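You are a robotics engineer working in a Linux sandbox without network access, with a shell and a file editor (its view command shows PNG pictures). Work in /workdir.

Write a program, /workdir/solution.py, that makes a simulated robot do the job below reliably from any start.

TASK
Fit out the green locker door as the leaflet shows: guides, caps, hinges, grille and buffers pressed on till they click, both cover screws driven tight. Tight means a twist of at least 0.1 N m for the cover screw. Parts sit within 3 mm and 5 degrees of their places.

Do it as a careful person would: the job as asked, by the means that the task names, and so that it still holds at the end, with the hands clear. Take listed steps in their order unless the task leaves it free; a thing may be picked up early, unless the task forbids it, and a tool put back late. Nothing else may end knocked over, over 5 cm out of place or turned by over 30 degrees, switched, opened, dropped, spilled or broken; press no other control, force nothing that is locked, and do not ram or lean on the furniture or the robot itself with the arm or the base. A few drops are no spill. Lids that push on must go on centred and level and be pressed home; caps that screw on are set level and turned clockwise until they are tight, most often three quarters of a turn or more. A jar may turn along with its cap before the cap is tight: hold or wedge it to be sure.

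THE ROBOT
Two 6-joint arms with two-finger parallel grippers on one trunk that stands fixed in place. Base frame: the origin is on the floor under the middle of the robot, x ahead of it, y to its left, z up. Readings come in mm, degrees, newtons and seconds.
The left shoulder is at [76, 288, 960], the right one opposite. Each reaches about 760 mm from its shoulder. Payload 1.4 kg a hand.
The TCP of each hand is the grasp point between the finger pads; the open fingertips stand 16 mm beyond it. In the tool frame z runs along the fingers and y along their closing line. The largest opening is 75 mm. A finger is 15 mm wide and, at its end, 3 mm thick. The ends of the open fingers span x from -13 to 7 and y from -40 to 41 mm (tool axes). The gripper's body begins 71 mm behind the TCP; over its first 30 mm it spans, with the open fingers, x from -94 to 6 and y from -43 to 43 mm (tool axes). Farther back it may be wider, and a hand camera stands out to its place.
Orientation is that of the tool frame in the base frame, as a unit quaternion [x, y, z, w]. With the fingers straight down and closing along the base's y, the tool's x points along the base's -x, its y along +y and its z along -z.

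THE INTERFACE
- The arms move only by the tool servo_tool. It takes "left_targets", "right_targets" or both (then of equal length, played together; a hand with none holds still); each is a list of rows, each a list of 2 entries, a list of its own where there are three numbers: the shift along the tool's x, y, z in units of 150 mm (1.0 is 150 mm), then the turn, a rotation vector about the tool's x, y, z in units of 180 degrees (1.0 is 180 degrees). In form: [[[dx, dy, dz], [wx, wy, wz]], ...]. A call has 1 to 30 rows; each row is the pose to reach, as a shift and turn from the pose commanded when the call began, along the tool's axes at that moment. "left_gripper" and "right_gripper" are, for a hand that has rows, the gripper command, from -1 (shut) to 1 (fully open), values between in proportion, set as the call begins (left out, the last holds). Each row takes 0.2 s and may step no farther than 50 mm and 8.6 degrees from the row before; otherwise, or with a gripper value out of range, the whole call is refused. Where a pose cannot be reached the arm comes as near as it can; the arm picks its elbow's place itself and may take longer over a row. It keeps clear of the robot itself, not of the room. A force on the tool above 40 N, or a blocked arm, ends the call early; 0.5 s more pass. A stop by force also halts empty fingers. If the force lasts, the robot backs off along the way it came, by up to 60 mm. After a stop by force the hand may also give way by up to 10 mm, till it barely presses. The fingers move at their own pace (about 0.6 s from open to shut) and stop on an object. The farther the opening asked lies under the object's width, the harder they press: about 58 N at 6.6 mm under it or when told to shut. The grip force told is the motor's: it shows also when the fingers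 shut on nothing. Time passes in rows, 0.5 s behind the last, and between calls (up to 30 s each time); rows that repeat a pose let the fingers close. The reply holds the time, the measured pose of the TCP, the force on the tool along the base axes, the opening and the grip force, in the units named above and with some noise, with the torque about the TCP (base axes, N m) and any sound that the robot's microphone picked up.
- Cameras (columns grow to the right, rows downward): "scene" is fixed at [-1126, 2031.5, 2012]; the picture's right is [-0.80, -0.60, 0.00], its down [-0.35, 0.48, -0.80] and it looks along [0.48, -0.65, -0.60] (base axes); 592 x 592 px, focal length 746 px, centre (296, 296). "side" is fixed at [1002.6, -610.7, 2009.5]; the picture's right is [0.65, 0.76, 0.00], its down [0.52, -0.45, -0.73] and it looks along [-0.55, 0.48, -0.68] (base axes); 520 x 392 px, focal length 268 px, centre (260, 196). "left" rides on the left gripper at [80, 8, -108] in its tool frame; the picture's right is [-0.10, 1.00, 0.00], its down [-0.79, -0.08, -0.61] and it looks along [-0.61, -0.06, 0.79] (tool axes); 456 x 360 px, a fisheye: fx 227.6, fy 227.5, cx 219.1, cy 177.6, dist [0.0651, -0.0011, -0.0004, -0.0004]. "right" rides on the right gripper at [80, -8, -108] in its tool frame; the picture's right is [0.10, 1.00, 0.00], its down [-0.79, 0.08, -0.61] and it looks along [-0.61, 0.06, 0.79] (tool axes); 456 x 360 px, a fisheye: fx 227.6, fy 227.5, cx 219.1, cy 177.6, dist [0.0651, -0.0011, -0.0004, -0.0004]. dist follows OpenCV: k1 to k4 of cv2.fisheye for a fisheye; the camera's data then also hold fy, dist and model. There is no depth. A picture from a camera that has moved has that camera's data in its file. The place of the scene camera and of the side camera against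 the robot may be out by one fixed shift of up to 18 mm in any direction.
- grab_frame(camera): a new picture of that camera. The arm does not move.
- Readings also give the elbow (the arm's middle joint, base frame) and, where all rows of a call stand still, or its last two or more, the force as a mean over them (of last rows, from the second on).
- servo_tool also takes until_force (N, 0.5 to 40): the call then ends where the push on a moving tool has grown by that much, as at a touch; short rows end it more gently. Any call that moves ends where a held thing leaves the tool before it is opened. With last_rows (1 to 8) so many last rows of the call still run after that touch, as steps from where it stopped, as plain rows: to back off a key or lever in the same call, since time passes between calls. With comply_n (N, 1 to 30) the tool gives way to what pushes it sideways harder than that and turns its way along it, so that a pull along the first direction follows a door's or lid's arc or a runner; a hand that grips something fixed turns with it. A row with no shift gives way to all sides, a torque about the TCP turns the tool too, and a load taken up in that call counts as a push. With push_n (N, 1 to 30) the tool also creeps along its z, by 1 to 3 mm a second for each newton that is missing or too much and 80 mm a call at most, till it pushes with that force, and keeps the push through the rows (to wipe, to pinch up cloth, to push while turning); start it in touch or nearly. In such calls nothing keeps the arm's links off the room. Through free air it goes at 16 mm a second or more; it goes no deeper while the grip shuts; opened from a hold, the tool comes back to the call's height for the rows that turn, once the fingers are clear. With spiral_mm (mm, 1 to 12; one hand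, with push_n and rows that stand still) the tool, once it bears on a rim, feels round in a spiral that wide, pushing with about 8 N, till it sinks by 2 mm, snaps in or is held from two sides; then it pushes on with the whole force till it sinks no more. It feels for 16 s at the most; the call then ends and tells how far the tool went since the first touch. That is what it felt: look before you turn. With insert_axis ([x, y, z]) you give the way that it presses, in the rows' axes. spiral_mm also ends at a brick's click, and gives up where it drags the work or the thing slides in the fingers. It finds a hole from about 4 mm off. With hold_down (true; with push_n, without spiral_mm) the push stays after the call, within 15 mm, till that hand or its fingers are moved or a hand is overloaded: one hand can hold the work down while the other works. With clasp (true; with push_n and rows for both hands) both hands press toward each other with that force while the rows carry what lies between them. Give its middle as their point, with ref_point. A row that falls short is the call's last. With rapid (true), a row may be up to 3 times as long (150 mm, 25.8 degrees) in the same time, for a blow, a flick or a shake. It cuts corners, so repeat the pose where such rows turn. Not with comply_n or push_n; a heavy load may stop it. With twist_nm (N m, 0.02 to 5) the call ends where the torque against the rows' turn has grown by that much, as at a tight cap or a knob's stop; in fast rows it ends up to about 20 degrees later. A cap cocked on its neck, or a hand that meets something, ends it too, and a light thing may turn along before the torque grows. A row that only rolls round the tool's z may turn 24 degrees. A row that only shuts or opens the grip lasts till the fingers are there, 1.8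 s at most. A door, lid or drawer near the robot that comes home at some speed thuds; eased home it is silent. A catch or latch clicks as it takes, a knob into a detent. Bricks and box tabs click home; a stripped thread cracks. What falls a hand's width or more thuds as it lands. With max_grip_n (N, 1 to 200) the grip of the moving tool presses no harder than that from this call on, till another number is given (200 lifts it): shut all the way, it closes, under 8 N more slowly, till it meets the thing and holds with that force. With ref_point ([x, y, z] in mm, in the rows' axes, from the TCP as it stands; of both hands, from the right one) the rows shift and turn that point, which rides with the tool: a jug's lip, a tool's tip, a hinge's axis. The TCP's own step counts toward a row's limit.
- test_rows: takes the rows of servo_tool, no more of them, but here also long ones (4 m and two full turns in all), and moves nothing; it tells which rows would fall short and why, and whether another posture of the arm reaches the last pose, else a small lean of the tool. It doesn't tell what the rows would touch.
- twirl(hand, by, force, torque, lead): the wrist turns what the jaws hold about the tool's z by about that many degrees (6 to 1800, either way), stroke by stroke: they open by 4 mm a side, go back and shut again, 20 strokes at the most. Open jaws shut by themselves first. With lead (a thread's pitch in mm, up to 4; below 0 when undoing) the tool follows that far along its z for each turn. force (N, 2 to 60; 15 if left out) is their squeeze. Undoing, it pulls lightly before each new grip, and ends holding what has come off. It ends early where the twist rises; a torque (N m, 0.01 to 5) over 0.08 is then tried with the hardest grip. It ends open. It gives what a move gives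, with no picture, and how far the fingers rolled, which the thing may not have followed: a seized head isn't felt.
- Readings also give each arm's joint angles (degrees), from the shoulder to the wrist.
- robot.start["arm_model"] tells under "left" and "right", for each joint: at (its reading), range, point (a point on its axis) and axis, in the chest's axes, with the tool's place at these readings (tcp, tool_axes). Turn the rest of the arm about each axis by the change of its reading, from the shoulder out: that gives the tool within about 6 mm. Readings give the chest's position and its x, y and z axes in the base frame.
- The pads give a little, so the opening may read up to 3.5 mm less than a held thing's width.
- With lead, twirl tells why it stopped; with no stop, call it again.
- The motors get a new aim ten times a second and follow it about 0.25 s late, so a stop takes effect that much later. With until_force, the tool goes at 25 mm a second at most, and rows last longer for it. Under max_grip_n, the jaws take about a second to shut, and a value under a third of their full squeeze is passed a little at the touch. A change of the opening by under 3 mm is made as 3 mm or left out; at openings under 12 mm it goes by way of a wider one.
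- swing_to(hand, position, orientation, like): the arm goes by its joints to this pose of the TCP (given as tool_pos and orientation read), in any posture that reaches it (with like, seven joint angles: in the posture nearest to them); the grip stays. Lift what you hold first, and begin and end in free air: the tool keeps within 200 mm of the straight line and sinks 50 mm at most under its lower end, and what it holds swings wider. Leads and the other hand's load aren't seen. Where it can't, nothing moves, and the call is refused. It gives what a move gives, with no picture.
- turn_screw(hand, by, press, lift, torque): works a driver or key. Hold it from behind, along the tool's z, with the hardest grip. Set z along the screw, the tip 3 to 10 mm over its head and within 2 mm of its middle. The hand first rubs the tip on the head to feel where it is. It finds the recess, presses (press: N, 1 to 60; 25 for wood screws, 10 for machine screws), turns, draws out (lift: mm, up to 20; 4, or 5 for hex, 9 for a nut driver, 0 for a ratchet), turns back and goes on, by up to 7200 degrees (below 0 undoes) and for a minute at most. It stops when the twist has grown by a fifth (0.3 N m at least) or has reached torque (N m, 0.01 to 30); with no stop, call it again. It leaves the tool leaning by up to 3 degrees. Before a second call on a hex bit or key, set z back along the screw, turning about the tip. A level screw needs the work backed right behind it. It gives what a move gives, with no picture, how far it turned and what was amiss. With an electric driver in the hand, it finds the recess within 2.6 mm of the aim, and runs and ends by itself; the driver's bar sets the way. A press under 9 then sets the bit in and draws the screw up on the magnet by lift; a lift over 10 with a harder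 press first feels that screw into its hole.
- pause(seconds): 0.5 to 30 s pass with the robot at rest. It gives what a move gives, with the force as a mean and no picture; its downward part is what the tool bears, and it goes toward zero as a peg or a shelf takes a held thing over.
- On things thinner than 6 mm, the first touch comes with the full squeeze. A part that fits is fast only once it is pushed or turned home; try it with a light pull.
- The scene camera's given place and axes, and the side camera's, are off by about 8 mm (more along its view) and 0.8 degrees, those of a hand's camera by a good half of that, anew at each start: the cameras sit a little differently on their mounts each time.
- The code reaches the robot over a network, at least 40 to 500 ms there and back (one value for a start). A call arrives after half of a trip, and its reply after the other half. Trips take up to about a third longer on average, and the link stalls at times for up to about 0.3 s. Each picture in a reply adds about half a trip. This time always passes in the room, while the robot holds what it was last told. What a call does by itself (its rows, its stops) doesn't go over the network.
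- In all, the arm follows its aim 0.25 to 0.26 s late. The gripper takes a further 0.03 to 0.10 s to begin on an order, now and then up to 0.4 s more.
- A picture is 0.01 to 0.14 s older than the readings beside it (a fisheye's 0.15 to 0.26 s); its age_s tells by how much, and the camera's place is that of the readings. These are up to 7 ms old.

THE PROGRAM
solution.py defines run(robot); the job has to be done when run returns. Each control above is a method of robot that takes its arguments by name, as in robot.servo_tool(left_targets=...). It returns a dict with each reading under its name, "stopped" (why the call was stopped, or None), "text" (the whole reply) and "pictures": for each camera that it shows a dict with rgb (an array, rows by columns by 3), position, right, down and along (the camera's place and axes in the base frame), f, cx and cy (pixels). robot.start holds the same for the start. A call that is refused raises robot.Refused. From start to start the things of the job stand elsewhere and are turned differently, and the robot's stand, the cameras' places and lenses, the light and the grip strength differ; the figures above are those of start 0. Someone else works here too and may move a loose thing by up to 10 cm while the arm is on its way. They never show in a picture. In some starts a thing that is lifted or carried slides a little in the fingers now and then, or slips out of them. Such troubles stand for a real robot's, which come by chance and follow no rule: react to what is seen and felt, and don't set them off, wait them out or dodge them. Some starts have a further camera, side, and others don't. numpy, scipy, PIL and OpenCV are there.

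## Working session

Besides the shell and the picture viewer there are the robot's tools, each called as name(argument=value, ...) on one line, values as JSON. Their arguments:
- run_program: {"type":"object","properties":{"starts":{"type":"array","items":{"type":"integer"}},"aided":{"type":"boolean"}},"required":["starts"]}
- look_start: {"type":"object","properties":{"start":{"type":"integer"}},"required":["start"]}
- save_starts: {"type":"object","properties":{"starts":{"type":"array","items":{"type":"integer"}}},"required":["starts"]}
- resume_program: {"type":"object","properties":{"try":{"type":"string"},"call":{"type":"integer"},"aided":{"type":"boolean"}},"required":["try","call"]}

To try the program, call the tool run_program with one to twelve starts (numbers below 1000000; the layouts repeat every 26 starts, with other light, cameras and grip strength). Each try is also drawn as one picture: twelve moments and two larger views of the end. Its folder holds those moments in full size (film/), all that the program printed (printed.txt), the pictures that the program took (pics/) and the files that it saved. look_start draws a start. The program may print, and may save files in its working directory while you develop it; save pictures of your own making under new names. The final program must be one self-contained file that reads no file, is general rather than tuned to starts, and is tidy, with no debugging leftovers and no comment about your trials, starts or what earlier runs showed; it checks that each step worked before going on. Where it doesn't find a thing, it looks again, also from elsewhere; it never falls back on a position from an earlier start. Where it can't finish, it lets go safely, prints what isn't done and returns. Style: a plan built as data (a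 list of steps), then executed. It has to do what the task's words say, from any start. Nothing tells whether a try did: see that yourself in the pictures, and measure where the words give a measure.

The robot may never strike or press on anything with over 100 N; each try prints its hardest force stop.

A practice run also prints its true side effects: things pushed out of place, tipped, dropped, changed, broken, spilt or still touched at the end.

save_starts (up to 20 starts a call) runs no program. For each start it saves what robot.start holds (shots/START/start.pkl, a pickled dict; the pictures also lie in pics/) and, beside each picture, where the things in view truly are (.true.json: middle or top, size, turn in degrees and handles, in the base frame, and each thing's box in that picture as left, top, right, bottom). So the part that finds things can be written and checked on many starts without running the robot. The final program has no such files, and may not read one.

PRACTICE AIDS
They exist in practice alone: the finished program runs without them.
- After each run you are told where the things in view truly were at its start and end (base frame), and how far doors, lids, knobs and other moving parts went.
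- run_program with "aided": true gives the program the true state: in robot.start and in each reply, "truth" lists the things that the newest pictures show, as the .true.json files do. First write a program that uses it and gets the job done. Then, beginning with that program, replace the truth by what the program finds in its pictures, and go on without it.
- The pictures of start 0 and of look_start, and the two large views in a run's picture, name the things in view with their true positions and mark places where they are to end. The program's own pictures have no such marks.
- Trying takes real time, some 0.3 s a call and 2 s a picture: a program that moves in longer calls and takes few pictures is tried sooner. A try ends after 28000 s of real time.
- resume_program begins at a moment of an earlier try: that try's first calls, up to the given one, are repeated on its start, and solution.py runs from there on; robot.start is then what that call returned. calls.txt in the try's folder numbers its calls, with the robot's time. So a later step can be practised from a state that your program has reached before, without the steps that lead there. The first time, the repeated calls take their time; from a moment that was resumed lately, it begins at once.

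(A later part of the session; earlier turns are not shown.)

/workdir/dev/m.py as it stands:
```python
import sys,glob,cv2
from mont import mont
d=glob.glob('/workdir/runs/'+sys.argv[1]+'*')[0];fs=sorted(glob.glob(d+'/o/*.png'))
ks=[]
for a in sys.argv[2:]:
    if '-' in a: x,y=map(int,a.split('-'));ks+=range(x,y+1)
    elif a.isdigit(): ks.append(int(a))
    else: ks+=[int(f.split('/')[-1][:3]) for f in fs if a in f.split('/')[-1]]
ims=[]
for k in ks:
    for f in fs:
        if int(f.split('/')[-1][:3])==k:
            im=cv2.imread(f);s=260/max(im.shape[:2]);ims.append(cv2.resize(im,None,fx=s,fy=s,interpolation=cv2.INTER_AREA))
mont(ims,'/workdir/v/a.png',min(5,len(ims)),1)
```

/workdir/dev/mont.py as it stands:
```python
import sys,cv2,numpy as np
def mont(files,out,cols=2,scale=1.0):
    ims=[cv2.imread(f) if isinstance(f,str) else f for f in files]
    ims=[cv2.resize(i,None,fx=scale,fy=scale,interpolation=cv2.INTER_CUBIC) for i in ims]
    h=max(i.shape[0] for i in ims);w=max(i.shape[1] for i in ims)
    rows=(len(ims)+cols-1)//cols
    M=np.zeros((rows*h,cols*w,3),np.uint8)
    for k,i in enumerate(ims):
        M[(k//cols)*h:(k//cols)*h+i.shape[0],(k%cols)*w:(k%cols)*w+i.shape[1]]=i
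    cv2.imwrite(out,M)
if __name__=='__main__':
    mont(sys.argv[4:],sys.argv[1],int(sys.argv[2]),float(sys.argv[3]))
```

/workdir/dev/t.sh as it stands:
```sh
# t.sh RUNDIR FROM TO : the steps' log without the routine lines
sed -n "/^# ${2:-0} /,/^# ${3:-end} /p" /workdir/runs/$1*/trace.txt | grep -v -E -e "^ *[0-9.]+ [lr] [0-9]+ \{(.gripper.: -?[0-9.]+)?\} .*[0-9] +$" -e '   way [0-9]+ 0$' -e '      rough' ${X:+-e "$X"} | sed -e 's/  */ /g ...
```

```bash
cd /workdir; X='look|eased|height|^    [a-z ]* \[' W=150 sh dev/t.sh 041_start125 11 13 | head -150
```

```text
# 11 fit cover screw call 606 real 1035 cpu 180
 fetch 3.4 [78.7 -345.2 4.7] r p0 pad4 pitch39 sl0
 recheck True 10/-0.31/0.95 [-0.9 1.5 -0. 0.2 0.1 1.3] 3/-0.43/0.52 p62
1135.9 r 4 {1.5} [70.8 -348.4 16. ] F [-7.7 4.8 5. ] g26.0 
 deliver None [-143.7 239.5 0. ]
 inhand False 9/1.44/1.28 [0.5 0.1 0.3 0. 0.4 0.9] 9/1.44/1.22 [2.7 -0.4 -0.9 -1.4 -6. 1.2] p63
 fetch 0.5 [-142.5 239.6 10.7] r p0 pad2 pitch30 sl0
 recheck True 10/0.47/0.76 [1.4 -1. 0.1 -0.1 0.1 -0.1] 8/0.07/0.72 p64
 deliver 0 [-55. 68. 28.4]
 inhand False 7/1.01/0.66 [0.7 0.3 -0. 1.1 -0.4 -0.2] 8/0.98/0.58 [0. 1.5 -1.7 9.4 2.4 -0.2] p65
1200.5 r 10 {3.0} [-55. 68.5 60.4] F [-0.3 -0.5 5.3] g9.6 
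1202.0 r 4 {1.0} [-55.1 68.3 59.8] F [6.5 2.3 4.1] g9.6 
 inhand False 7/0.97/0.85 [0.3 -1. -0.2 0.4 0.6 -0.2] 7/1.01/0.52 [0.3 0.4 -0.3 3.1 1.4 -0.8] p66
1212.2 r 10 {3.0} [-55.5 69.7 59.5] F [-3.4 -1.1 5.9] g9.6 
1214.5 r 8 {9.0} [-55.5 69.9 58.2] F [-5.4 -2.6 11.2] g9.6 
1216.0 r 4 {1.0} [-55.8 70.4 59.1] F [3.5 1.1 3.5] g9.6 
 inspect False False -2/-1.39/0.15 [-0.4 0.1 -0. -0.2 -0.3 0. ] 1/-0.96/0.50 [-1.4 -1.6 4.7 1.5 1.9 0. ] p67
 inspect False False -5/-1.26/0.14 [-0.6 0.2 -0. -0.2 -0.3 0. ] 0/-0.78/0.32 [-2.2 -1.3 4.7 3.3 5.4 0. ] p68
 inspect False False 0/-0.71/0.23 [-0.7 0. -0.1 -0.2 -0.5 0. ] 5/-0.28/0.27 [-2.3 -0.1 2.7 -2.7 -3. 0. ] p69
found cover screw [-60. 65. 41.] 74/0.39/1.13 True
 fetch 2.1 [-59.8 64.9 40.6] r p0 pad4 pitch54 sl0
 recheck True 8/0.08/0.72 [-0.2 -0. -0. -0. 0.1 0.7] p70
1287.6 r 4 {1.5} [-59.2 52.6 50.3] F [0.3 -0.3 3.9] g26.0 
 deliver 0 [-55. 68. 28.4]
 inhand False 8/0.98/1.24 [-0.4 0.9 -0.1 -0.1 0. 0.1] 8/0.98/1.18 [-0.8 1.4 0.5 1.3 1.1 0.1] p71
1308.1 r 10 {3.0} [-56.6 72.7 54.1] F [-1. 1. 5.8] g9.4 
1310.4 r 8 {9.0} [-56.2 71.6 52.7] F [-6.3 -0.5 11.6] g9.4 
1311.9 r 4 {1.0} [-55.8 71.8 53.7] F [2.4 6.4 3.4] g9.4 
 inspect True False 11/0.56/1.11 [0.1 -0.2 0. 0.1 0.1 0. ] 12/0.54/1.05 [0.5 -0.7 2.5 -2.7 -1.6 0. ] p72
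# 12 fit cover screw call 717 real 1207 cpu 200
 fetch inf [-211.7 -200.8 -5.4] r p1 pad3 pitch39 sl0
 rough [(1.0), (1.1), (1.1)]
 recheck True 11/0.17/0.85 [-0.3 -0.2 -0. -0. -0. 0. ] 7/0.22/0.55 p73
1338.7 r 4 {1.5} [-217.2 -201.6 5.2] F [-4. 1.5 5.5] g16.4 
 deliver None None
 any place 4.9
 inhand False 8/0.15/1.12 [0.3 -1.5 -0.2 0.2 -2.5 -0.2] 8/0.17/1.10 [0.5 -1.9 -0.8 0.1 -2.2 -0.4] p74
 fetch inf [-144.2 239.8 6.3] l p1 pad2 pitch0 sl0
 rough [(0.3), (0.3), (0.3)]
 recheck True 19/1.01/1.22 [0.2 -1.3 0. -0. -0. 0. ] 9/-0.29/0.84 p75
1385.4 l 4 {1.5} [-142.8 238. 17.2] F [-0.8 0.9 2.7] g16.8 
 deliver None None
 any place 4.7
 inhand False 11/0.88/1.13 [0.3 0.5 0. -0.6 1.3 -2.7] 11/0.87/1.09 [0.3 0.6 0.3 -0.7 0.6 -1.8] p76
 fetch inf [-128. 304.1 6.3] l p1 pad2 pitch0 sl0
 rough [(0.3), (0.3), (0.3)]
 recheck True 19/0.87/1.31 [0.9 0.9 0. -0. -0. -0. ] 7/-0.21/0.64 p77
1424.8 l 4 {1.5} [-127.3 305. 16.4] F [-5.2 2.3 3.1] g16.4 
 deliver None None
 any place 4.8
 inhand False 10/0.61/1.04 [0.1 0.4 -0. 0.6 -0.7 -1.1] 11/0.65/1.07 [0. 0.1 -0.8 0.1 0.1 -1.1] p78
 fetch inf [-127.6 303.4 6.3] l p1 pad2 pitch0 sl0
 rough [(0.3), (0.3), (0.3)]
 recheck True 20/1.24/1.55 [-0.2 0.2 -0. -0. 0. 0. ] 5/-0.14/0.59 p79
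1467.5 l 4 {1.5} [-128.7 304. 17.3] F [-0.4 -0.5 5.3] g16.4 
 deliver None None
 any place 4.6
 inhand False 9/0.73/0.95 [0.2 -0.3 0.3 -0.3 1.5 -0.6] 9/0.73/0.94 [0.6 0. 1. -0.7 2. 0. ] p80
 fetch inf [-127.9 303.9 6.3] l p1 pad2 pitch0 sl0
 rough [(0.3), (0.3), (0.3)]
 recheck True 20/0.88/1.71 [-0.2 1.3 -0. 0. 0. 0. ] 9/-0.17/0.91 p81
1510.7 l 4 {1.5} [-128.3 305.1 16.4] F [-3.6 3.5 5. ] g16.4 
 deliver None None
 any place 4.8
 inhand False 13/0.58/1.41 [0.2 0.1 0.3 -0.5 0.8 -1.4] 13/0.57/1.34 [0.9 0.7 1.7 -0.7 1.2 -0.4] p82
 fetch inf [-126.5 303.9 6.3] l p1 pad2 pitch0 sl0
 rough [(0.3), (0.3), (0.3)]
 recheck True 19/0.99/1.39 [-0.1 -1. 0. -0. -0. 0. ] 6/0.06/0.55 p83
1548.3 l 4 {1.5} [-126.3 304.2 16.3] F [-6.1 3. 6.7] g16.4 
 deliver None None
 any place 4.8
 inhand False 13/0.44/1.68 [0.5 0.3 0. 0.6 0.6 1.2] 13/0.43/1.67 [0.6 0.5 0.4 0.4 0.7 0.6] p84
 fetch inf [-127.5 303.3 6.3] l p1 pad2 pitch0 sl0
 rough [(0.3), (0.3), (0.3)]
 recheck True 17/1.12/1.26 [-0.1 0.8 0. 0. 0. 0. ] 5/-0.20/0.50 p85
1586.1 l 4 {1.5} [-128. 304.1 16.7] F [-6.3 2.6 7.9] g16.4 
 deliver None None
 any place 4.7
 inhand False 12/0.95/1.06 [0.5 1.3 0. -0.6 -1. -1.2] 12/0.95/1.08 [1.1 1.7 0.8 -0.9 0.4 -1.5] p86
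 fetch inf [-128.4 304. 6.3] l p1 pad2 pitch0 sl0
 rough [(0.3), (0.3), (0.3)]
 recheck True 20/1.28/1.26 [0.3 0.7 -0. 0. 0. -0. ] 9/0.05/0.83 p87
1631.8 l 4 {1.5} [-128.7 304.1 17. ] F [-0.6 1.2 6.8] g16.4 
 deliver None None
 any place 4.7
 inhand False 11/0.64/1.09 [-0.8 0.7 -0.1 -1.4 -4.3 -1.2] 11/0.67/1.08 [0.5 1.7 1.7 -3.2 -1.3 -1.1] p88
 fetch inf [-128.5 304.1 6.3] l p1 pad2 pitch0 sl0
 rough [(0.3), (0.3), (0.3)]
 recheck True 21/1.10/1.49 [-1.8 1.3 -0.1 0. -0. -0. ] 7/-0.06/0.55 p89
1675.8 l 4 {1.5} [-130.3 306.2 16.2] F [-4. 2.8 2.3] g16.4 
 deliver None None
 any place 4.9
 inhand False 15/0.64/1.81 [0.3 0.5 0.2 -1.1 1.8 -0.7] 15/0.63/1.79 [0.7 1.5 1.7 -1.9 1.6 -1. ] p90
 fetch inf [-128.1 303.7 6.3] l p1 pad2 pitch0 sl0
 rough [(0.3), (0.3), (0.3)]
 recheck True 21/1.25/1.35 [-0.5 -0. -0. -0. 0. -0. ] 8/-0.05/0.67 p91
1714.2 l 4 {1.5} [-128.7 303.4 16.9] F [-2.6 2.1 6.8] g16.4 
 deliver None None
 any place 4.6
 inhand False 14/0.68/1.47 [0.6 0.5 0.4 0.6 2.4 -0.6] 14/0.68/1.44 [1.2 1.8 2.6 -0.4 2.4 -0.1] p92
 fetch inf [-127.8 303.5 6.3] l p1 pad2 pitch0 sl0
 rough [(0.3), (0.3), (0.3)]
 recheck True 21/0.98/1.59 [-0.2 0.5 -0. -0. -0. -0. ] 7/-0.42/0.75 p93
1754.4 l 4 {1.5} [-128.5 303.9 16.4] F [5.5 -1.8 6.1] g16.4 
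 deliver None None
 any place 4.8
 inhand False 14/0.75/1.70 [-0.3 0.2 0.5 -1.8 -0.3 -1.9] 14/0.74/1.67 [0.4 1.8 2.9 -3.2 1.2 -2.1] p94
 fetch inf [-128. 303.9 6.3] l p1 pad2 pitch0 sl0
 rough [(0.3), (0.3), (0.3)]
 recheck True 19/0.88/1.55 [-0.6 0.9 -0. -0. -0. -0. ] 10/-0.20/0.85 p95
1791.7 l 4 {1.5} [-128.6 305.5 16.2] F [-5.4 3.4 3.2] g16.4 
 deliver None None
 any place 4.8
 inhand False 10/0.61/1.27 [-0.1 -0.1 0. -1.7 -0.5 -1. ] 10/0.61/1.29 [-0.4 -0.3 -0.6 -1.3 -0.6 -0.9] p96
 fetch inf [-127.5 304. 6.3] l p1 pad2 pitch0 sl0
 rough [(0.3), (0.3), (0.3)]
 recheck True 21/1.26/1.27 [-1. 1.2 0. -0. 0. -0. ] 6/-0.07/0.59 p97
1834.1 l 4 {1.5} [-128.7 304.7 17. ] F [2.8 -1.1 6.2] g16.4 
 deliver None None
 any place 4.7
 inhand False 14/0.86/1.44 [-0.6 1.5 0.4 -0.9 -2.9 -1. ] 14/0.86/1.37 [-0. 2.8 2.4 -2. -1.4 0.2] p98
 fetch inf [-128.4 303.8 6.3] l p1 pad2 pitch0 sl0
 rough [(0.3), (0.3), (0.3)]
 recheck True 24/1.13/1.94 [-0.9 0.6 -0. -0. 0. 0. ] 9/-0.26/0.96 p99
1872.5 l 4 {1.5} [-129.6 305.1 16.2] F [-5.7 3.1 4.6] g17.2 
 deliver None None
 any place 4.9
 inhand False 9/0.56/1.06 [0.1 0.4 0.2 -0.8 -0.8 0.2] 9/0.54/1.05 [0.6 0.7 0.9 -1.5 -1.5 -0.2] p100
 fetch inf [-128.2 303.6 6.3] l p1 pad2 pitch0 sl0
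 rough [(0.3), (0.3), (0.3)]
 recheck True 21/1.07/1.66 [-0.3 0.4 -0. 0. 0. 0. ] 6/-0.18/0.53 p101
1911.3 l 4 {1.5} [-129.3 304.2 16.4] F [-1.2 0.7 4.5] g16.4 
 deliver None None
 any place 4.8
 inhand False 10/0.61/1.15 [0.2 -0.2 -0. 0.3 0.5 -1.4] 10/0.62/1.23 [0.5 0. 0.4 -0.2 1.4 -0.6] p102
# FAILED the cover screw does not go home
# 13 drive cover screw call 1072 real 1735 cpu 274
```

View /workdir/v/a.png

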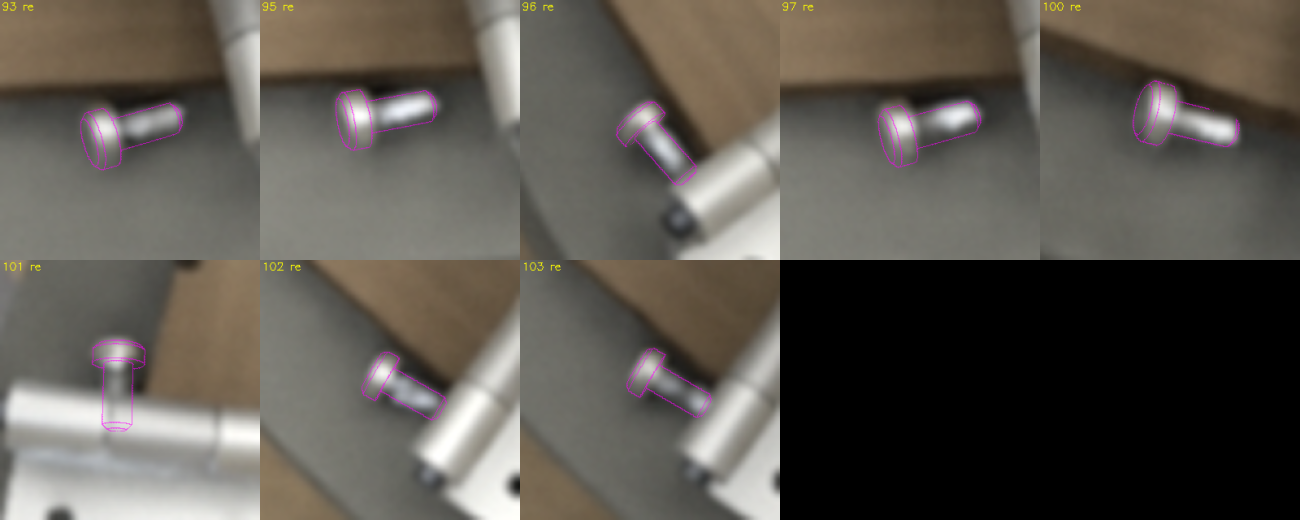

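```bash
cd /workdir/dev; python m.py 041_start123 56 57 58 59 60 61 64 65 67 68 71 72 74 79 83 84 86 89 91 92; cat ../src/50_arm.py
```

```text
# ---------------------------------------------------------------- the arms

FRICTION = np.array([0.04, 0.25, 0.08, 0.45, 0.38, 0.5])
BACKLASH = np.array([0.16, 0.05, 0.03, 0.04, 0.08, 0.08])
STICKINESS = np.array([0.3, 0.6, 0.3, 2.5, 2.5, 0.8])
STIFFNESS = np.array([76, 76, 76, 3, 3, 3.0])
BEARING = (0.15, 0.3, 0.45, 0.6, 0.72, 0.84, 0.93, 1, 1, 1, 1, 0.75, 0.5, 0.25, 0, 0, 0)
JOINT_SCATTER = np.array([0.1, 0.05, 0.05, 0.08, 0.12, 0.12])
POSE_SCATTER = np.diag([0.4, 0.4, 0.4, 0.1, 0.1, 0.1]) ** 2
ERROR_SPREADS = np.r_[1, 1.5, 1.5, 3, 2, 2.5, 2, 2, 3, 0.5, 0.7, 0.4, 15, 15, 15, 0.6, 1, 2, 0.04, 0.1, 0.3, 1, [0.4] * 6]
WIDEST = 75.0
TOUCH = 13.0
STRUT = unit((44, 0, 240))
LEVEL = np.array([1, 1, 0, 0, 0, 1])


class Trouble(Exception):
    """The job cannot go on."""


class Mishap(Trouble):
    """A move did not go as it should, and may be tried again."""


class Arm:
    """An arm with its hand. It learns from the hand's pictures where it truly stands in the kit's frame."""

    def __init__(self, robot, hand):
        self.robot, self.hand = robot, hand
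        self.base = np.eye(4)
        self.errors, self.doubt = np.zeros(len(ERROR_SPREADS)), np.diag(ERROR_SPREADS ** 2)
        self.sightings = []
        self.drag, self.slack, self.residue = np.zeros(6), np.zeros(6), np.zeros(6)
        self.joints = joint_angles(hand, robot.start)
        self.read(robot.start)
        picture = robot.start["pictures"][hand]
        self.lens = Lens(picture)
        self.mount = inverse(self.read_pose) @ camera_pose(picture)
        self.cast = np.array([0, -0.06, 4.8], np.float32)
        self.load, self.parked, self.clicked = None, False, False

    def read(self, reply):
        self.reply = reply
        self.gap = reply[f"{self.hand}_finger_gap"]
        self.force = np.array(reply[f"{self.hand}_contact_force"])
        self.read_pose = frame(reply[f"{self.hand}_tool_pos"],
                               Rotation.from_quat(reply[f"{self.hand}_orientation"]).as_matrix())
        joints = joint_angles(self.hand, reply)
        tool, points, axes = forward(self.hand, joints)
        slopes = jacobian(tool, points, axes)[:3]
        joints += slopes.T @ np.linalg.solve(slopes @ slopes.T + 0.5 * np.eye(3), self.read_pose[:3, 3] - tool[:3, 3])
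        self.slack = np.clip(self.slack - (joints - self.joints), -BACKLASH, BACKLASH)
        self.residue = self.residue * np.exp(-np.abs(joints - self.joints).max() / 60)
        self.joints = joints

    def predict(self, joints, slack):
        """The true pose of the hand at these joint readings, and its slopes by the errors of the arm."""
        zero, mount, base, sag, play = np.split(self.errors, (6, 12, 18, 22))
        torques = gravity_torques(*forward(self.hand, joints))
        tool, points, axes = forward(self.hand, joints + zero + np.r_[0, sag, 0] * torques + (1 + play) * slack)
        stand = nudged(self.base, base, carry(self.base, shoulder(self.hand)))
        pose = stand @ tool @ frame(mount[:3], mount[3:])
        slopes = jacobian(pose, carry(stand, points), axes @ stand[:3, :3].T)
        return pose, np.c_[slopes, lever(np.zeros(3), pose[:3, :3]), lever(pose[:3, 3] - carry(stand, shoulder(self.hand))),
                           (slopes * torques)[:, 1:5], slopes * slack]

    @property
    def pose(self):
        return nudged(self.predict(self.joints, self.slack)[0], self.residue)

    def uncertainty(self):
        slopes = self.predict(self.joints, self.slack)[1]
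        return slopes @ self.doubt @ slopes.T + scatter(slopes)

    def learn(self, pose, information):
        """Take in a pose of the hand that a picture gave, with what the picture alone says about it."""
        slopes = self.predict(self.joints, self.slack)[1]
        weight = np.linalg.inv(np.eye(6) + information @ scatter(slopes)) @ information
        pull = np.linalg.solve(self.uncertainty(), offset(pose, self.pose))
        measured = nudged(pose, np.linalg.solve(information + 1e-2 * np.eye(6), pull))
        self.sightings = self.sightings[:16] + self.sightings[16:][-30:] + [(self.joints, self.slack, measured, weight)]
        for _ in range(3 if len(self.sightings) < 4 else 1):
            total, push = np.diag(ERROR_SPREADS ** -2.0), -self.errors / ERROR_SPREADS ** 2
            for joints, slack, seen, trust in self.sightings:
                expected, slopes = self.predict(joints, slack)
                miss = offset(seen, expected)
                trust = trust / (1 + miss @ trust @ miss / 40 * (len(self.sightings) >= 4))
                total, push = total + slopes.T @ trust @ slopes, push + slopes.T @ trust @ miss
            self.doubt = np.linalg.inv(total)
            self.errors = self.errors + self.doubt @ push
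        expected, slopes = self.predict(self.joints, self.slack)
        loose = JOINT_SCATTER ** 2 * (slopes[:, :6].T @ np.linalg.solve(scatter(slopes), offset(pose, expected)))
        self.slack = np.clip(self.slack + loose, -BACKLASH, BACKLASH)
        self.residue = offset(pose, self.predict(self.joints, self.slack)[0])

    def forget(self, joints):
        self.sightings = [sighting for sighting in self.sightings if sighting[0] is not joints]

    def outward(self, spot):
        """The level way from the arm's upright axis to a spot."""
        return (spot - carry(self.base, shoulder(self.hand) + 60 * X) - self.errors[12:15]) * (1, 1, 0)

    def reach(self, poses):
        """Joint readings for these true poses, roughly, and how far inside the arm's range they lie."""
        zero, mount, base, sag, _ = np.split(self.errors, (6, 12, 18, 22))
        stand = nudged(self.base, base, carry(self.base, shoulder(self.hand)))
        return solve(self.hand, inverse(stand) @ poses @ inverse(frame(mount[:3], mount[3:])),
                     zero + np.r_[0, sag, 0] * [0, 13, 6.5, 0.5, 0, 0])

    def joints_for(self, pose):
        """The joint readings that bring the hand from where it is to this true pose."""
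        aim = pose
        for _ in range(2):
            joints = self.reach(aim)[0]
            aim = nudged(aim, offset(pose, nudged(self.predict(joints, self.slack)[0], self.residue)))
        joints = self.reach(aim)[0]
        slack = np.clip(self.slack - (joints - self.joints) * 2, -BACKLASH, BACKLASH)
        return joints - (slack - self.slack) * (1 + self.errors[22:])

    def call(self, rows, opening=None, **options):
        """Move through these poses, given from the present one. False if a push or a twist was stopped."""
        if opening is not None:
            options[f"{self.hand}_gripper"] = float(np.clip(2 * opening / WIDEST - 1, -1, 1))
        rows = [[(row[:3, 3] / 150).tolist(), (rotvec(row) / 180).tolist()] for row in rows]
        try:
            self.read(self.robot.servo_tool(**{f"{self.hand}_targets": rows}, **options))
        except self.robot.Refused as refusal:
            raise Mishap(str(refusal)) from refusal
        trace(self, rows, options)  #DBG
        self.parked, self.clicked = False, self.clicked or "snap" in self.reply["text"].partition("heard:")[2]
        if self.reply["stopped"] and not options.keys() & {"twist_nm", "push_n"}:
            raise Mishap(self.reply["stopped"])
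        return not self.reply["stopped"]

    def follow(self, path, still=1, **options):
        """Go through these joint readings, one to a row, leading each joint by its friction."""
        for first in range(0, len(path), 24):
            aim, last, rows = forward(self.hand, self.joints + FRICTION * self.drag)[0], self.joints, [np.eye(4)]
            for joints in path[first:first + 24]:
                self.drag, last = np.clip(self.drag + (joints - last) / 0.08, -1, 1), joints
                rows.append(inverse(aim) @ forward(self.hand, joints + FRICTION * self.drag)[0])
            steps = [blend(a, b, k / n) for a, b in itertools.pairwise(rows)
                     for n in [rows_between(a, b, 49, 8.4)] for k in range(1, n + 1)]
            steps += steps[-1:] * still * (first + 24 >= len(path))
            if not self.call(steps[:30], **options):
                return False
        return True

    def glide(self, pose, speed=60, **options):
        """Go along a straight line to a true pose, at about this many mm a second."""
        start = self.pose
        shares = eased(rows_between(start, pose, speed / 5, min(5, speed / 15)))
        return self.follow([self.joints_for(blend(start, pose, share)) for share in shares], **options)

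    def rise(self, shift):
        """Get clear of what was touched. The arm's springs may take up much of the first move."""
        goal = shifted(self.pose, shift)
        for _ in range(3):
            if offset(goal, self.pose)[2] > 6:
                self.glide(goal, 40, still=3)

    def swing(self, *stops, **options):
        """Go by the joints through these readings."""
        path = []
        for start, end in itertools.pairwise((self.joints, *stops)):
            poses = [forward(self.hand, joints)[0] for joints in np.linspace(start, end, 9)]
            rows = max(rows_between(a, b, 38 / 8, 6.5 / 8) for a, b in itertools.pairwise(poses))
            path += [start + (end - start) * share for share in eased(rows)]
        return self.follow(path, **options)

    def creep(self, aim, shift=(0, 0, 0), span=40):
        """Take one small step: on by this shift, and part of the way to the aim that the last step missed.

        The sticky wrist joints are spared, unless a miss in heading matters for a load of this span."""
        weights = np.r_[1, 1, 1, 0.7, 0.7, np.radians(span)]
        slopes = self.predict(self.joints, self.slack)[1][:, :6] * weights[:, None]
        step = 0.7 * np.linalg.solve(slopes.T @ slopes + np.diag(STICKINESS ** 2), slopes.T @ (weights * offset(aim, self.pose)))
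        step += self.reach(shifted(aim, shift))[0] - self.reach(aim)[0]
        step -= (np.clip(self.slack - 2 * step, -BACKLASH, BACKLASH) - self.slack) * (1 + self.errors[22:])
        step[2] = max(step[2], min(0, ELBOW_STRAIGHT + LEAST_BEND - 1 - self.joints[2]))
        self.drag = np.clip(self.drag + step / FRICTION, -1, 1)
        row = inverse(forward(self.hand, self.joints)[0]) @ forward(self.hand, self.joints + step)[0]
        count = rows_between(np.eye(4), row, 6, 3)
        self.call([blend(np.eye(4), row, (k + 1) / count) for k in range(count)])

    def ease_to(self, aim, span=40, up=Z):
        """Come down on a pose in small steps, each of which corrects the last. Gives the height at which it ends."""
        height = offset(self.pose, aim)[:3] @ up
        for above, below in itertools.pairwise(np.linspace(height, 0, int(abs(height) / 1.6) + 2)):
            if self.force[2] < TOUCH:
                self.creep(shifted(aim, above * up), (below - above) * up, span)
        for _ in range(3):
            if self.force[2] < TOUCH and np.linalg.norm(offset(self.pose, aim)[:3] * (1, 1, 0.6)) > 0.9:
                self.creep(aim, span=span)
        log("   eased", offset(self.pose, aim), "TOUCH" * int(self.force[2] >= TOUCH))  #DBG
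        return offset(self.pose, aim)[2]

    def wait(self, rows=1, **options):
        return self.call([np.eye(4)] * rows, **options)

    def downward(self, force):
        """The options that make a move press straight down with this force."""
        return {"push_n": float(force), "insert_axis": (-self.pose[2, :3]).tolist()}

    def push(self, force, rows=8, **options):
        return self.wait(rows, **self.downward(min(force, 33 * np.cos(np.radians(strut(self.pose))))), **options)

    def bear(self, force, point):
        """Press straight down at a point of the tool's frame, and let up again.

        Each joint's spring is wound up by its own share of the load, so that the soft wrist neither gives way nor slides."""
        tool, points, axes = forward(self.hand, self.joints)
        wound = -force * jacobian(tool @ frame(point), points, axes)[2] / STIFFNESS
        with contextlib.suppress(Mishap):
            self.call([inverse(tool) @ forward(self.hand, self.joints + share * wound)[0] for share in BEARING])

    def wipe(self, goal):
        """Slide the hand to a pose while it presses lightly, asking for more till the soft wrist has truly followed."""
        start, asked, gain = self.pose, np.zeros(6), 1.0
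        for _ in range(10):
            before, step = self.pose, offset(goal, self.pose) * LEVEL
            if within(step, 0.8, 1.5) or step[:2] @ offset(goal, start)[:2] < 0:
                break
            step[:2] *= min(gain, 7 / (np.linalg.norm(step[:2]) + 1e-6))
            self.glide(nudged(before, step), 10, still=2, **self.downward(2))
            followed = offset(self.pose, before)[:2] @ step[:2] > 0.4 * step[:2] @ step[:2]
            asked, gain = asked + step, 1.0 if followed else 1.7 * gain
        log("   wiped", offset(goal, start), offset(self.pose, start), asked)  #DBG
        excess = (asked - offset(self.pose, start)) * LEVEL
        if not within(excess, 4, 4):
            self.glide(nudged(self.pose, -0.6 * excess), 25, **self.downward(2))


def strut(tools):
    """The slant of the line from the soft wrist to the fingertips. A hand that presses down pushes along it."""
    return np.degrees(np.arccos(-tools[..., 2, :3] @ STRUT))


def scatter(slopes):
    return POSE_SCATTER + slopes[:, :6] * JOINT_SCATTER ** 2 @ slopes[:, :6].T


def rows_between(a, b, shift, turn):
    step = offset(b, a)
    return max(1, int(np.ceil(max(np.linalg.norm(step[:3]) / shift, np.linalg.norm(step[3:]) / turn))))


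def eased(rows):
    """Shares of a way, row by row, with no step longer than one of so many even ones; it starts and ends softly."""
    steps = np.r_[[0.5] * (rows > 2), np.ones(rows - (rows > 1)), [0.5, 0.15] if rows > 1 else []]
    return np.cumsum(steps) / steps.sum()


def camera_pose(picture):
    return squared(frame(picture["position"], np.array([picture["right"], picture["down"], picture["along"]]).T))
```

View /workdir/v/a.png

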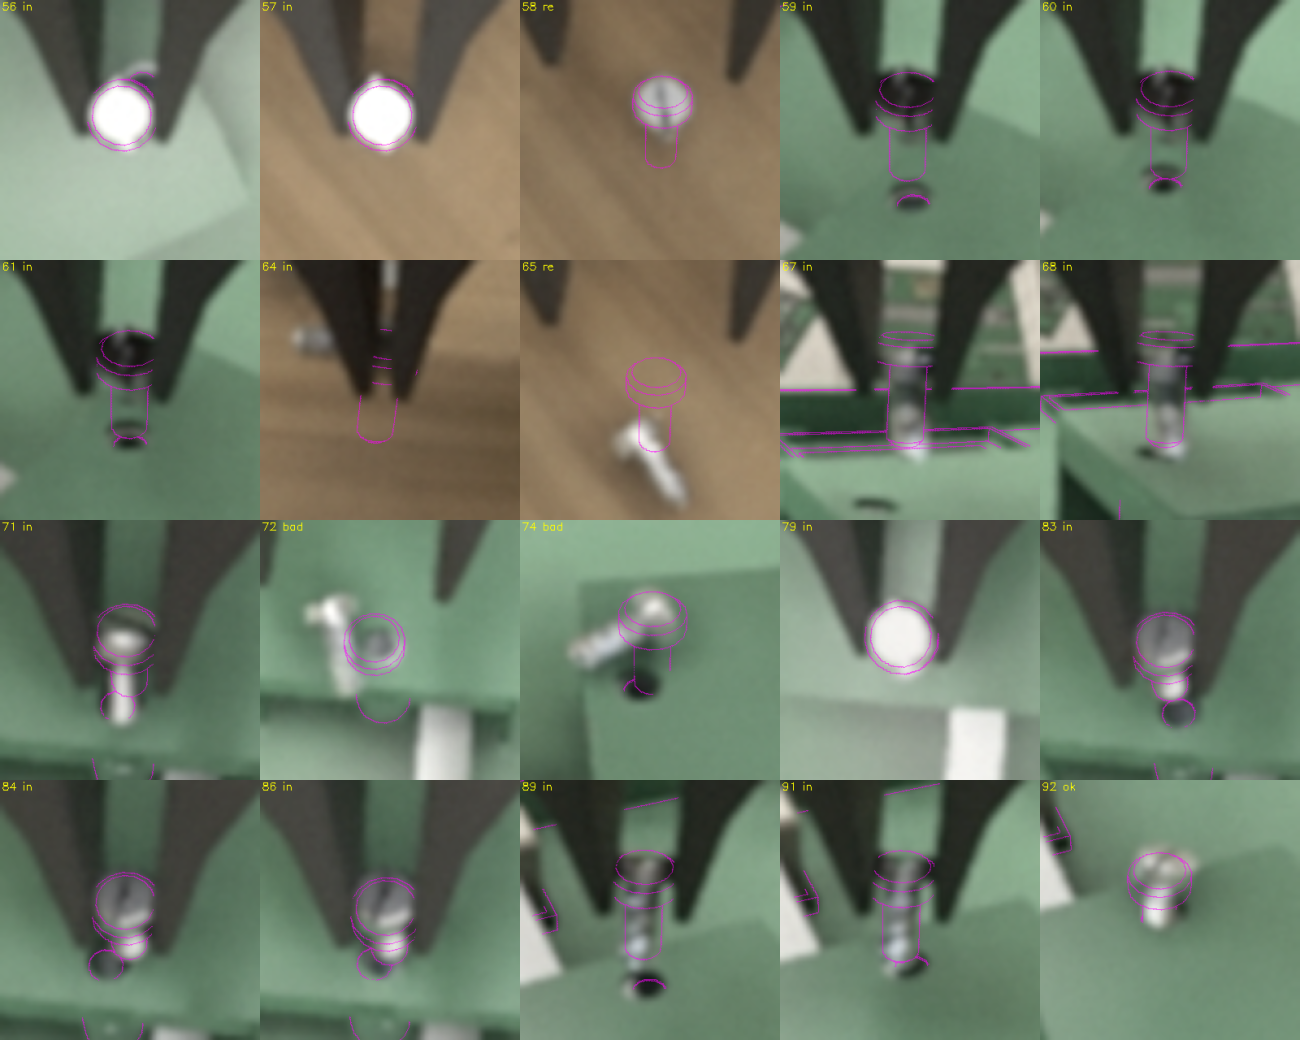

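```bash
cd /workdir; for r in 041_start123 041_start125 041_start81 041_start101 032_start78 032_start79 032_start97 032_start99; do echo == $r; sed -n '/^# 11 /,/^# 13 /p' runs/$r/trace.txt | grep -E '^#|fetch|eased|height|inspect|spiral|MISHAP' | sed -e 's/  */ /g' -e 's/\[ /[/g' | awk '/eased/{e=$0;next} /height/{if(e!=""){print e; e=""; h=1} last=$0; if(h){print "     ",$0;h=0};next} {if(last!=""){print "      last",last;last=""}; print substr($0,1,70)}' | grep -v 'fetch inf' | head -60; done
```

```text
== 041_start123
# 11 fit cover screw call 522 real 858 cpu 160
 fetch 3.0 [-142.1 -187.2 4.6] r p0 pad4 pitch44 sl0
 MISHAP the cover screw sits badly in the fingers
 fetch 0.8 [-143.1 -344.1 10.6] r p0 pad3 pitch-10 sl0
 eased [1.2 1.5 0.9 0.7 -0.7 -0.2] 
       height [0.5 1.2 4.7 0.5 -0.5 -0.2]
 eased [0. -0. -1.4 0.2 -0.7 0.2] 
       height [-0.2 -0.2 3.6 0.2 -0.7 0.2]
      last  height [-0.9 -0.1 4.3 0.2 -0.7 0.2]
 MISHAP the cover screw sits badly in the fingers
 fetch 0.9 [-144.1 -344.6 10.8] r p0 pad3 pitch-4 sl0
 fetch 0.9 [-143.4 -344.7 10.8] r p0 pad3 pitch-4 sl0
 MISHAP the cover screw does not lie as it did
 fetch 2.0 [-136.5 -337. 4.6] r p0 pad3 pitch-29 sl0
 eased [1.4 0.3 1.1 -0.9 -1.1 -0.7] 
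       height [2.4 -0.5 7.6 -0.9 -1.3 -0.8]
      last  height [2.5 -0.4 7.5 -0.9 -1.4 -0.8]
 MISHAP the cover screw sits badly in the fingers
 fetch 0.9 [-141.7 -342.5 10.6] r p0 pad2 pitch26 sl0
 eased [-1.7 -0.5 -2.1 1.2 -0. 0.1] 
       height [-0.9 1.2 3. 1.6 -0.2 0.1]
      last  height [-0.9 3.4 1.4 2.3 -0. 0.1]
 inspect False False -1/-1.54/0.21 [-0.4 0.2 -0.1 -0.1 -0.3 0. ] 1/-1.
 inspect False False -1/-1.04/0.22 [-0.5 0.5 -0. -0.3 -0.2 0. ] 1/-0.7
 inspect False False 0/-0.87/0.27 [-0.3 0.7 0.2 -1. 0.3 0. ] 11/-0.29/
 fetch 0.9 [-52.3 66.1 43.2] r p0 pad3 pitch22 sl0
 fetch 0.9 [-97.1 -272.4 10.8] r p0 pad3 pitch-4 sl0
 MISHAP the cover screw does not lie as it did
 fetch 2.7 [-93.5 -280.8 4.7] r p0 pad4 pitch49 sl0
 MISHAP the cover screw sits badly in the fingers
 fetch 0.9 [-95.1 -272.4 10.6] r p0 pad2 pitch27 sl0
 MISHAP the cover screw does not lie as it did
 fetch 0.9 [-95.2 -270.4 12.1] r p0 pad2 pitch-4 sl0
 eased [0.4 0.2 0.9 -1.3 -0.5 0.1] 
       height [1. 2.7 6.7 -0.6 -0.3 0.2]
 eased [1.8 0.8 -0.8 -2.1 -0.3 0.2] 
       height [1.2 1.7 5.1 -1.6 0. 0.2]
 eased [-0.1 -0.3 0.8 -1.4 -0.3 -0.1] 
       height [2.4 2.6 6.6 -0.8 -0.4 0. ]
      last  height [2.4 2.6 6.6 -0.8 -0.4 0. ]
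1536.1 r 10 {'push_n': 8.0, 'spiral_mm': 8} [-51.7 68.6 57.8] F [-9.9 
      last  height [2.6 6.1 5.1 1.7 -0.2 0.7]
1555.5 r 10 {'push_n': 8.0, 'spiral_mm': 4} [-52.5 66.6 57. ] F [-1. -
      last  height [3.1 3.5 5.6 3.6 -2. 0.8]
 MISHAP the cover screw sits badly in the fingers
 fetch 1.0 [-95.2 -271.4 10.7] r p0 pad3 pitch51 sl0
 eased [0.2 0.1 -1.1 0.4 -0.2 0.3] 
       height [0.3 0.3 4.4 0.5 -0.3 0.3]
 eased [0.4 0.3 0.5 -1.1 0.9 0.1] 
       height [-1.7 -0.9 4.9 -1.4 1.2 -0. ]
 eased [-0. 0.3 -0.7 -1.8 0.9 0.9] 
       height [1.1 0.4 4.3 -1.5 0.7 0.6]
      last  height [1.8 1.4 2.6 -1.3 0.6 0.4]
1655.6 r 10 {'push_n': 8.0, 'spiral_mm': 4} [-54.7 68.6 53.1] F [4.6 3
      last  height [1.3 4.5 -2.2 0. 0.9 0.7]
 inspect True False 7/0.51/0.61 [0.5 0.1 0.2 0. 0.5 0. ] 9/0.57/0.62 [
# 12 fit cover screw call 907 real 1555 cpu 215
 MISHAP the cover screw does not lie as it did
 fetch 5.5 [-208.5 -200.3 -1.8] r p0 pad3 pitch2 sl-28
 MISHAP the fingers missed the cover screw
== 041_start125
# 11 fit cover screw call 606 real 1035 cpu 180
 fetch 3.4 [78.7 -345.2 4.7] r p0 pad4 pitch39 sl0
 fetch 0.5 [-142.5 239.6 10.7] r p0 pad2 pitch30 sl0
 eased [-0. 0.2 0.1 1.4 -0.4 -0.1] 
       height [0.7 1. 5.3 1.4 -0.5 -0.1]
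 eased [-0.2 0. 0.1 -0.2 1.4 -0.1] 
       height [-0.1 0.3 4.2 -0.2 1.3 -0.1]
      last  height [-0.4 1.2 3.9 0.2 1.3 -0.1]
 inspect False False -2/-1.39/0.15 [-0.4 0.1 -0. -0.2 -0.3 0. ] 1/-0.9
 inspect False False -5/-1.26/0.14 [-0.6 0.2 -0. -0.2 -0.3 0. ] 0/-0.7
 inspect False False 0/-0.71/0.23 [-0.7 0. -0.1 -0.2 -0.5 0. ] 5/-0.28
 fetch 2.1 [-59.8 64.9 40.6] r p0 pad4 pitch54 sl0
 eased [0.6 0.6 0.2 -0. -0.1 0.1] 
       height [2.1 -1.4 2. -0.8 -0.6 0.2]
      last  height [3. -2.6 1.6 -1.5 -1. 0.2]
 inspect True False 11/0.56/1.11 [0.1 -0.2 0. 0.1 0.1 0. ] 12/0.54/1.0
# 12 fit cover screw call 717 real 1207 cpu 200
# FAILED the cover screw does not go home
# 13 drive cover screw call 1072 real 1735 cpu 274
== 041_start81
# 11 fit cover screw call 527 real 899 cpu 197
 fetch 4.5 [-209.1 -99.1 -2.5] l p0 pad4 pitch4 sl0
 fetch 2.0 [-138.7 367.8 4.6] l p0 pad3 pitch-29 sl0
 eased [-0.2 -0. -1.4 0.4 -0.7 -0.3] 
       height [3.5 -0.2 5. 0.4 -1.6 -0. ]
 eased [0.4 -0.3 0.8 -0.8 0.2 -0.2] 
       height [0.3 0.8 -0. -0.4 0.1 -0.1]
      last  height [0.1 1. -0.9 -0.4 0.2 -0.1]
 inspect False False 3/0.16/0.29 [-0.3 -0.2 -0.4 0. -0.3 0. ] 1/-0.54/
 inspect True False 14/0.49/0.60 [0.3 -0.1 -0.3 0.4 0.1 0. ] 15/0.47/0
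# 12 fit cover screw call 598 real 1012 cpu 206
 fetch 2.0 [-142.8 -344.8 4.6] r p0 pad4 pitch54 sl0
 MISHAP the cover screw sits badly in the fingers
 fetch 0.5 [-145.7 -344.4 10.8] r p0 pad2 pitch-29 sl0
 eased [0.4 0.3 0. -2.6 -0.4 -0.3] 
       height [-0. 1.1 4. -1.9 -0.2 -0.1]
      last  height [-0.6 1.7 3.3 -1.7 -0. -0.1]
 inspect False False 0/-0.56/0.20 [-0.2 0.7 -0.2 -0.3 -0. 0. ] 1/-0.37
 inspect False False 1/-0.32/0.20 [-0.2 0.8 -0.2 -0.3 -0.1 0. ] 4/-0.1
 inspect False False 3/-0.45/0.26 [0.3 0.3 -0.2 -0.1 0.4 0. ] 9/-0.30/
 fetch 2.2 [-55.7 -62.1 40.7] l p0 pad4 pitch54 sl0
 MISHAP the cover screw sits badly in the fingers
 fetch 1.1 [-127. 303. 10.8] l p0 pad3 pitch55 sl0
 eased [-0.1 0. 0.1 2.1 1.1 0.2] 
       height [1.6 -0.5 -0.6 1.6 0.7 0.2]
      last  height [1.7 -0.5 -0.6 1.6 0.7 0.2]
 inspect True False 3/0.07/0.34 [0.1 0.3 -0.1 0.1 0. 0. ] 3/0.24/0.29 
# 13 drive cover screw call 750 real 1250 cpu 236
== 041_start101
# 11 fit cover screw call 874 real 1403 cpu 293
 fetch 4.0 [-224.2 -295.8 -7.1] r p0 pad3 pitch0 sl0
 fetch 2.0 [-156.2 -340.5 4.6] r p0 pad4 pitch54 sl0
 eased [0.2 0.2 -1.2 -0.2 -0.3 0. ] 
       height [1.3 -1.2 0.6 -0.7 -0.7 -0. ]
      last  height [1.2 -1.3 0.3 -0.7 -0.7 -0. ]
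 inspect True False 11/0.94/0.92 [0. -0.1 0. 0.1 0.1 0. ] 12/0.90/0.96
# 12 fit cover screw call 931 real 1482 cpu 302
 fetch 4.0 [-134.4 -284.2 4.7] r p0 pad3 pitch0 sl0
 fetch 2.0 [-135.3 -340.3 4.6] r p0 pad4 pitch54 sl0
 eased [-0. 0.1 0.4 -0.2 -0. 0. ] 
       height [1.2 -2. 4.7 -1. -0.5 0.1]
      last  height [1.8 -2.1 0.9 -1.7 -0.5 0.3]
 inspect True False 11/0.89/0.93 [-0.1 0.1 0. -0.1 -0.1 0. ] 12/0.86/1
# 13 drive cover screw call 978 real 1557 cpu 307
== 032_start78
# 11 fit cover screw call 479 real 815 cpu 181
 fetch 1.7 [-147.5 -191.8 4.7] r p0 pad4 pitch54 sl0
 MISHAP the cover screw sits badly in the fingers
 fetch 1.7 [-125.5 306.6 4.6] l p0 pad3 pitch-24 sl0
 eased [0.3 -0.3 0.4 1.7 0.1 1.6] 
       height [3.9 0.6 2.7 1.4 -1. 2.4]
      last  height [4.3 0.8 2.1 1.6 -1.4 2.6]
 inspect True False 9/0.36/0.79 [-0.2 0.6 -0.4 -0.1 -0.4 0. ] 8/0.03/0
# 12 fit cover screw call 536 real 919 cpu 192
 fetch 2.1 [-118.8 -219. 4.7] r p0 pad4 pitch44 sl0
 eased [-0.6 0. -0.6 -0. 0. 0.6] 
       height [-0.8 1.6 2.6 0.7 -0.1 0.5]
      last  height [-0.6 2.1 2.4 1.5 -0.1 0.5]
 inspect True False 9/0.55/0.74 [-0.1 0.1 0. -0.1 -0. 0. ] 10/0.58/0.8
# 13 drive cover screw call 568 real 979 cpu 197
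== 032_start79
# 11 fit cover screw call 614 real 1181 cpu 317
 fetch 2.7 [-169.3 -182.9 4.5] r p0 pad4 pitch49 sl0
 MISHAP the cover screw sits badly in the fingers
 fetch 1.7 [-147.4 -344.7 4.6] r p0 pad3 pitch-24 sl0
 eased [1.3 1.3 -0.3 0.4 -2.2 -0.1] 
       height [4.1 0.6 6.8 0.4 -3.1 -0.4]
 eased [-0.1 -0.1 -0.4 -0.3 1.5 -0. ] 
       height [-0.5 -0.4 -2.4 0.3 0.9 -0.2]
      last  height [-0.4 -0.4 -2. 0.3 0.9 -0.2]
 inspect True False 7/0.46/0.55 [-0.4 -0.2 -0.5 -0.2 -0.7 0. ] 7/0.41/
# 12 fit cover screw call 682 real 1291 cpu 329
 fetch 5.0 [83.2 -392.5 4.8] r p0 pad4 pitch25 sl0
 fetch 1.7 [-148. -344.7 4.6] r p0 pad3 pitch-24 sl0
 eased [-0.1 -0.4 0.3 -0.7 -0.4 -0.1] 
       height [1.1 -2.9 4.8 -1.4 -1.1 -0.1]
 eased [-0.4 -0.6 0.6 -0.5 1.3 -0.4] 
       height [-0.1 -1.7 4.4 -0.8 0.9 -0.5]
      last  height [1.2 -1.7 -0.2 -0.9 0.5 -0.5]
 inspect True False 9/0.67/0.63 [-0. 0.4 -0.4 -0.3 -0.1 0. ] 7/0.80/0.
# 13 drive cover screw call 738 real 1373 cpu 336
== 032_start97
# 11 fit cover screw call 622 real 1196 cpu 208
 fetch 2.7 [-142.3 -187.5 4.3] r p0 pad4 pitch44 sl0
 MISHAP the cover screw sits badly in the fingers
 fetch 1.7 [-140.4 242.8 4.6] l p0 pad3 pitch-24 sl0
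 eased [-0.2 0.4 0.1 -0.2 -1.1 -0.3] 
       height [1.4 0.7 -0.6 0.1 -1.5 -0.3]
      last  height [1.4 0.7 -0.9 0.1 -1.5 -0.3]
 inspect True False 16/0.76/1.25 [-0.3 0.1 -0.5 -0.2 -0.4 0. ] 14/0.41
# 12 fit cover screw call 676 real 1288 cpu 218
# FAILED a cover screw is nowhere to be seen
# 13 drive cover screw call 759 real 1404 cpu 251
== 032_start99
# 11 fit cover screw call 494 real 977 cpu 203
 fetch 4.6 [80. -344.9 4.7] r p0 pad4 pitch39 sl0
 fetch 1.6 [-126.2 304.1 4.6] l p0 pad3 pitch-24 sl0
 eased [0.7 0.4 0. -0.1 0.5 -0.6] 
       height [3.6 -0.2 4.6 -0.2 -0.5 -0.3]
 eased [0.6 -0.2 0.9 0.2 1.2 0.4] 
       height [1.3 1.3 -2. 0.7 0.9 1. ]
      last  height [1.3 1.3 -1.9 0.7 0.8 1. ]
 inspect True False 12/0.79/0.94 [-0.3 0.1 -0.5 -0.1 -0.4 0. ] 11/0.78
# 12 fit cover screw call 558 real 1100 cpu 215
 fetch 4.2 [-145.1 -345.7 6.6] r p0 pad3 pitch10 sl0
 fetch 1.7 [-142.5 -345.4 4.6] r p0 pad3 pitch-24 sl0
 MISHAP the cover screw does not lie as it did
 fetch 4.2 [-128.7 303.8 6.7] l p0 pad3 pitch6 sl0
 MISHAP the cover screw does not lie as it did
 fetch 2.4 [-133. 310.9 4.3] r p0 pad4 pitch44 sl0
 MISHAP the cover screw sits badly in the fingers
 fetch 1.7 [-162.7 169. 4.6] l p0 pad3 pitch-24 sl0
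# FAILED the cover screw does not go home
# 13 drive cover screw call 882 real 1727 cpu 295
```

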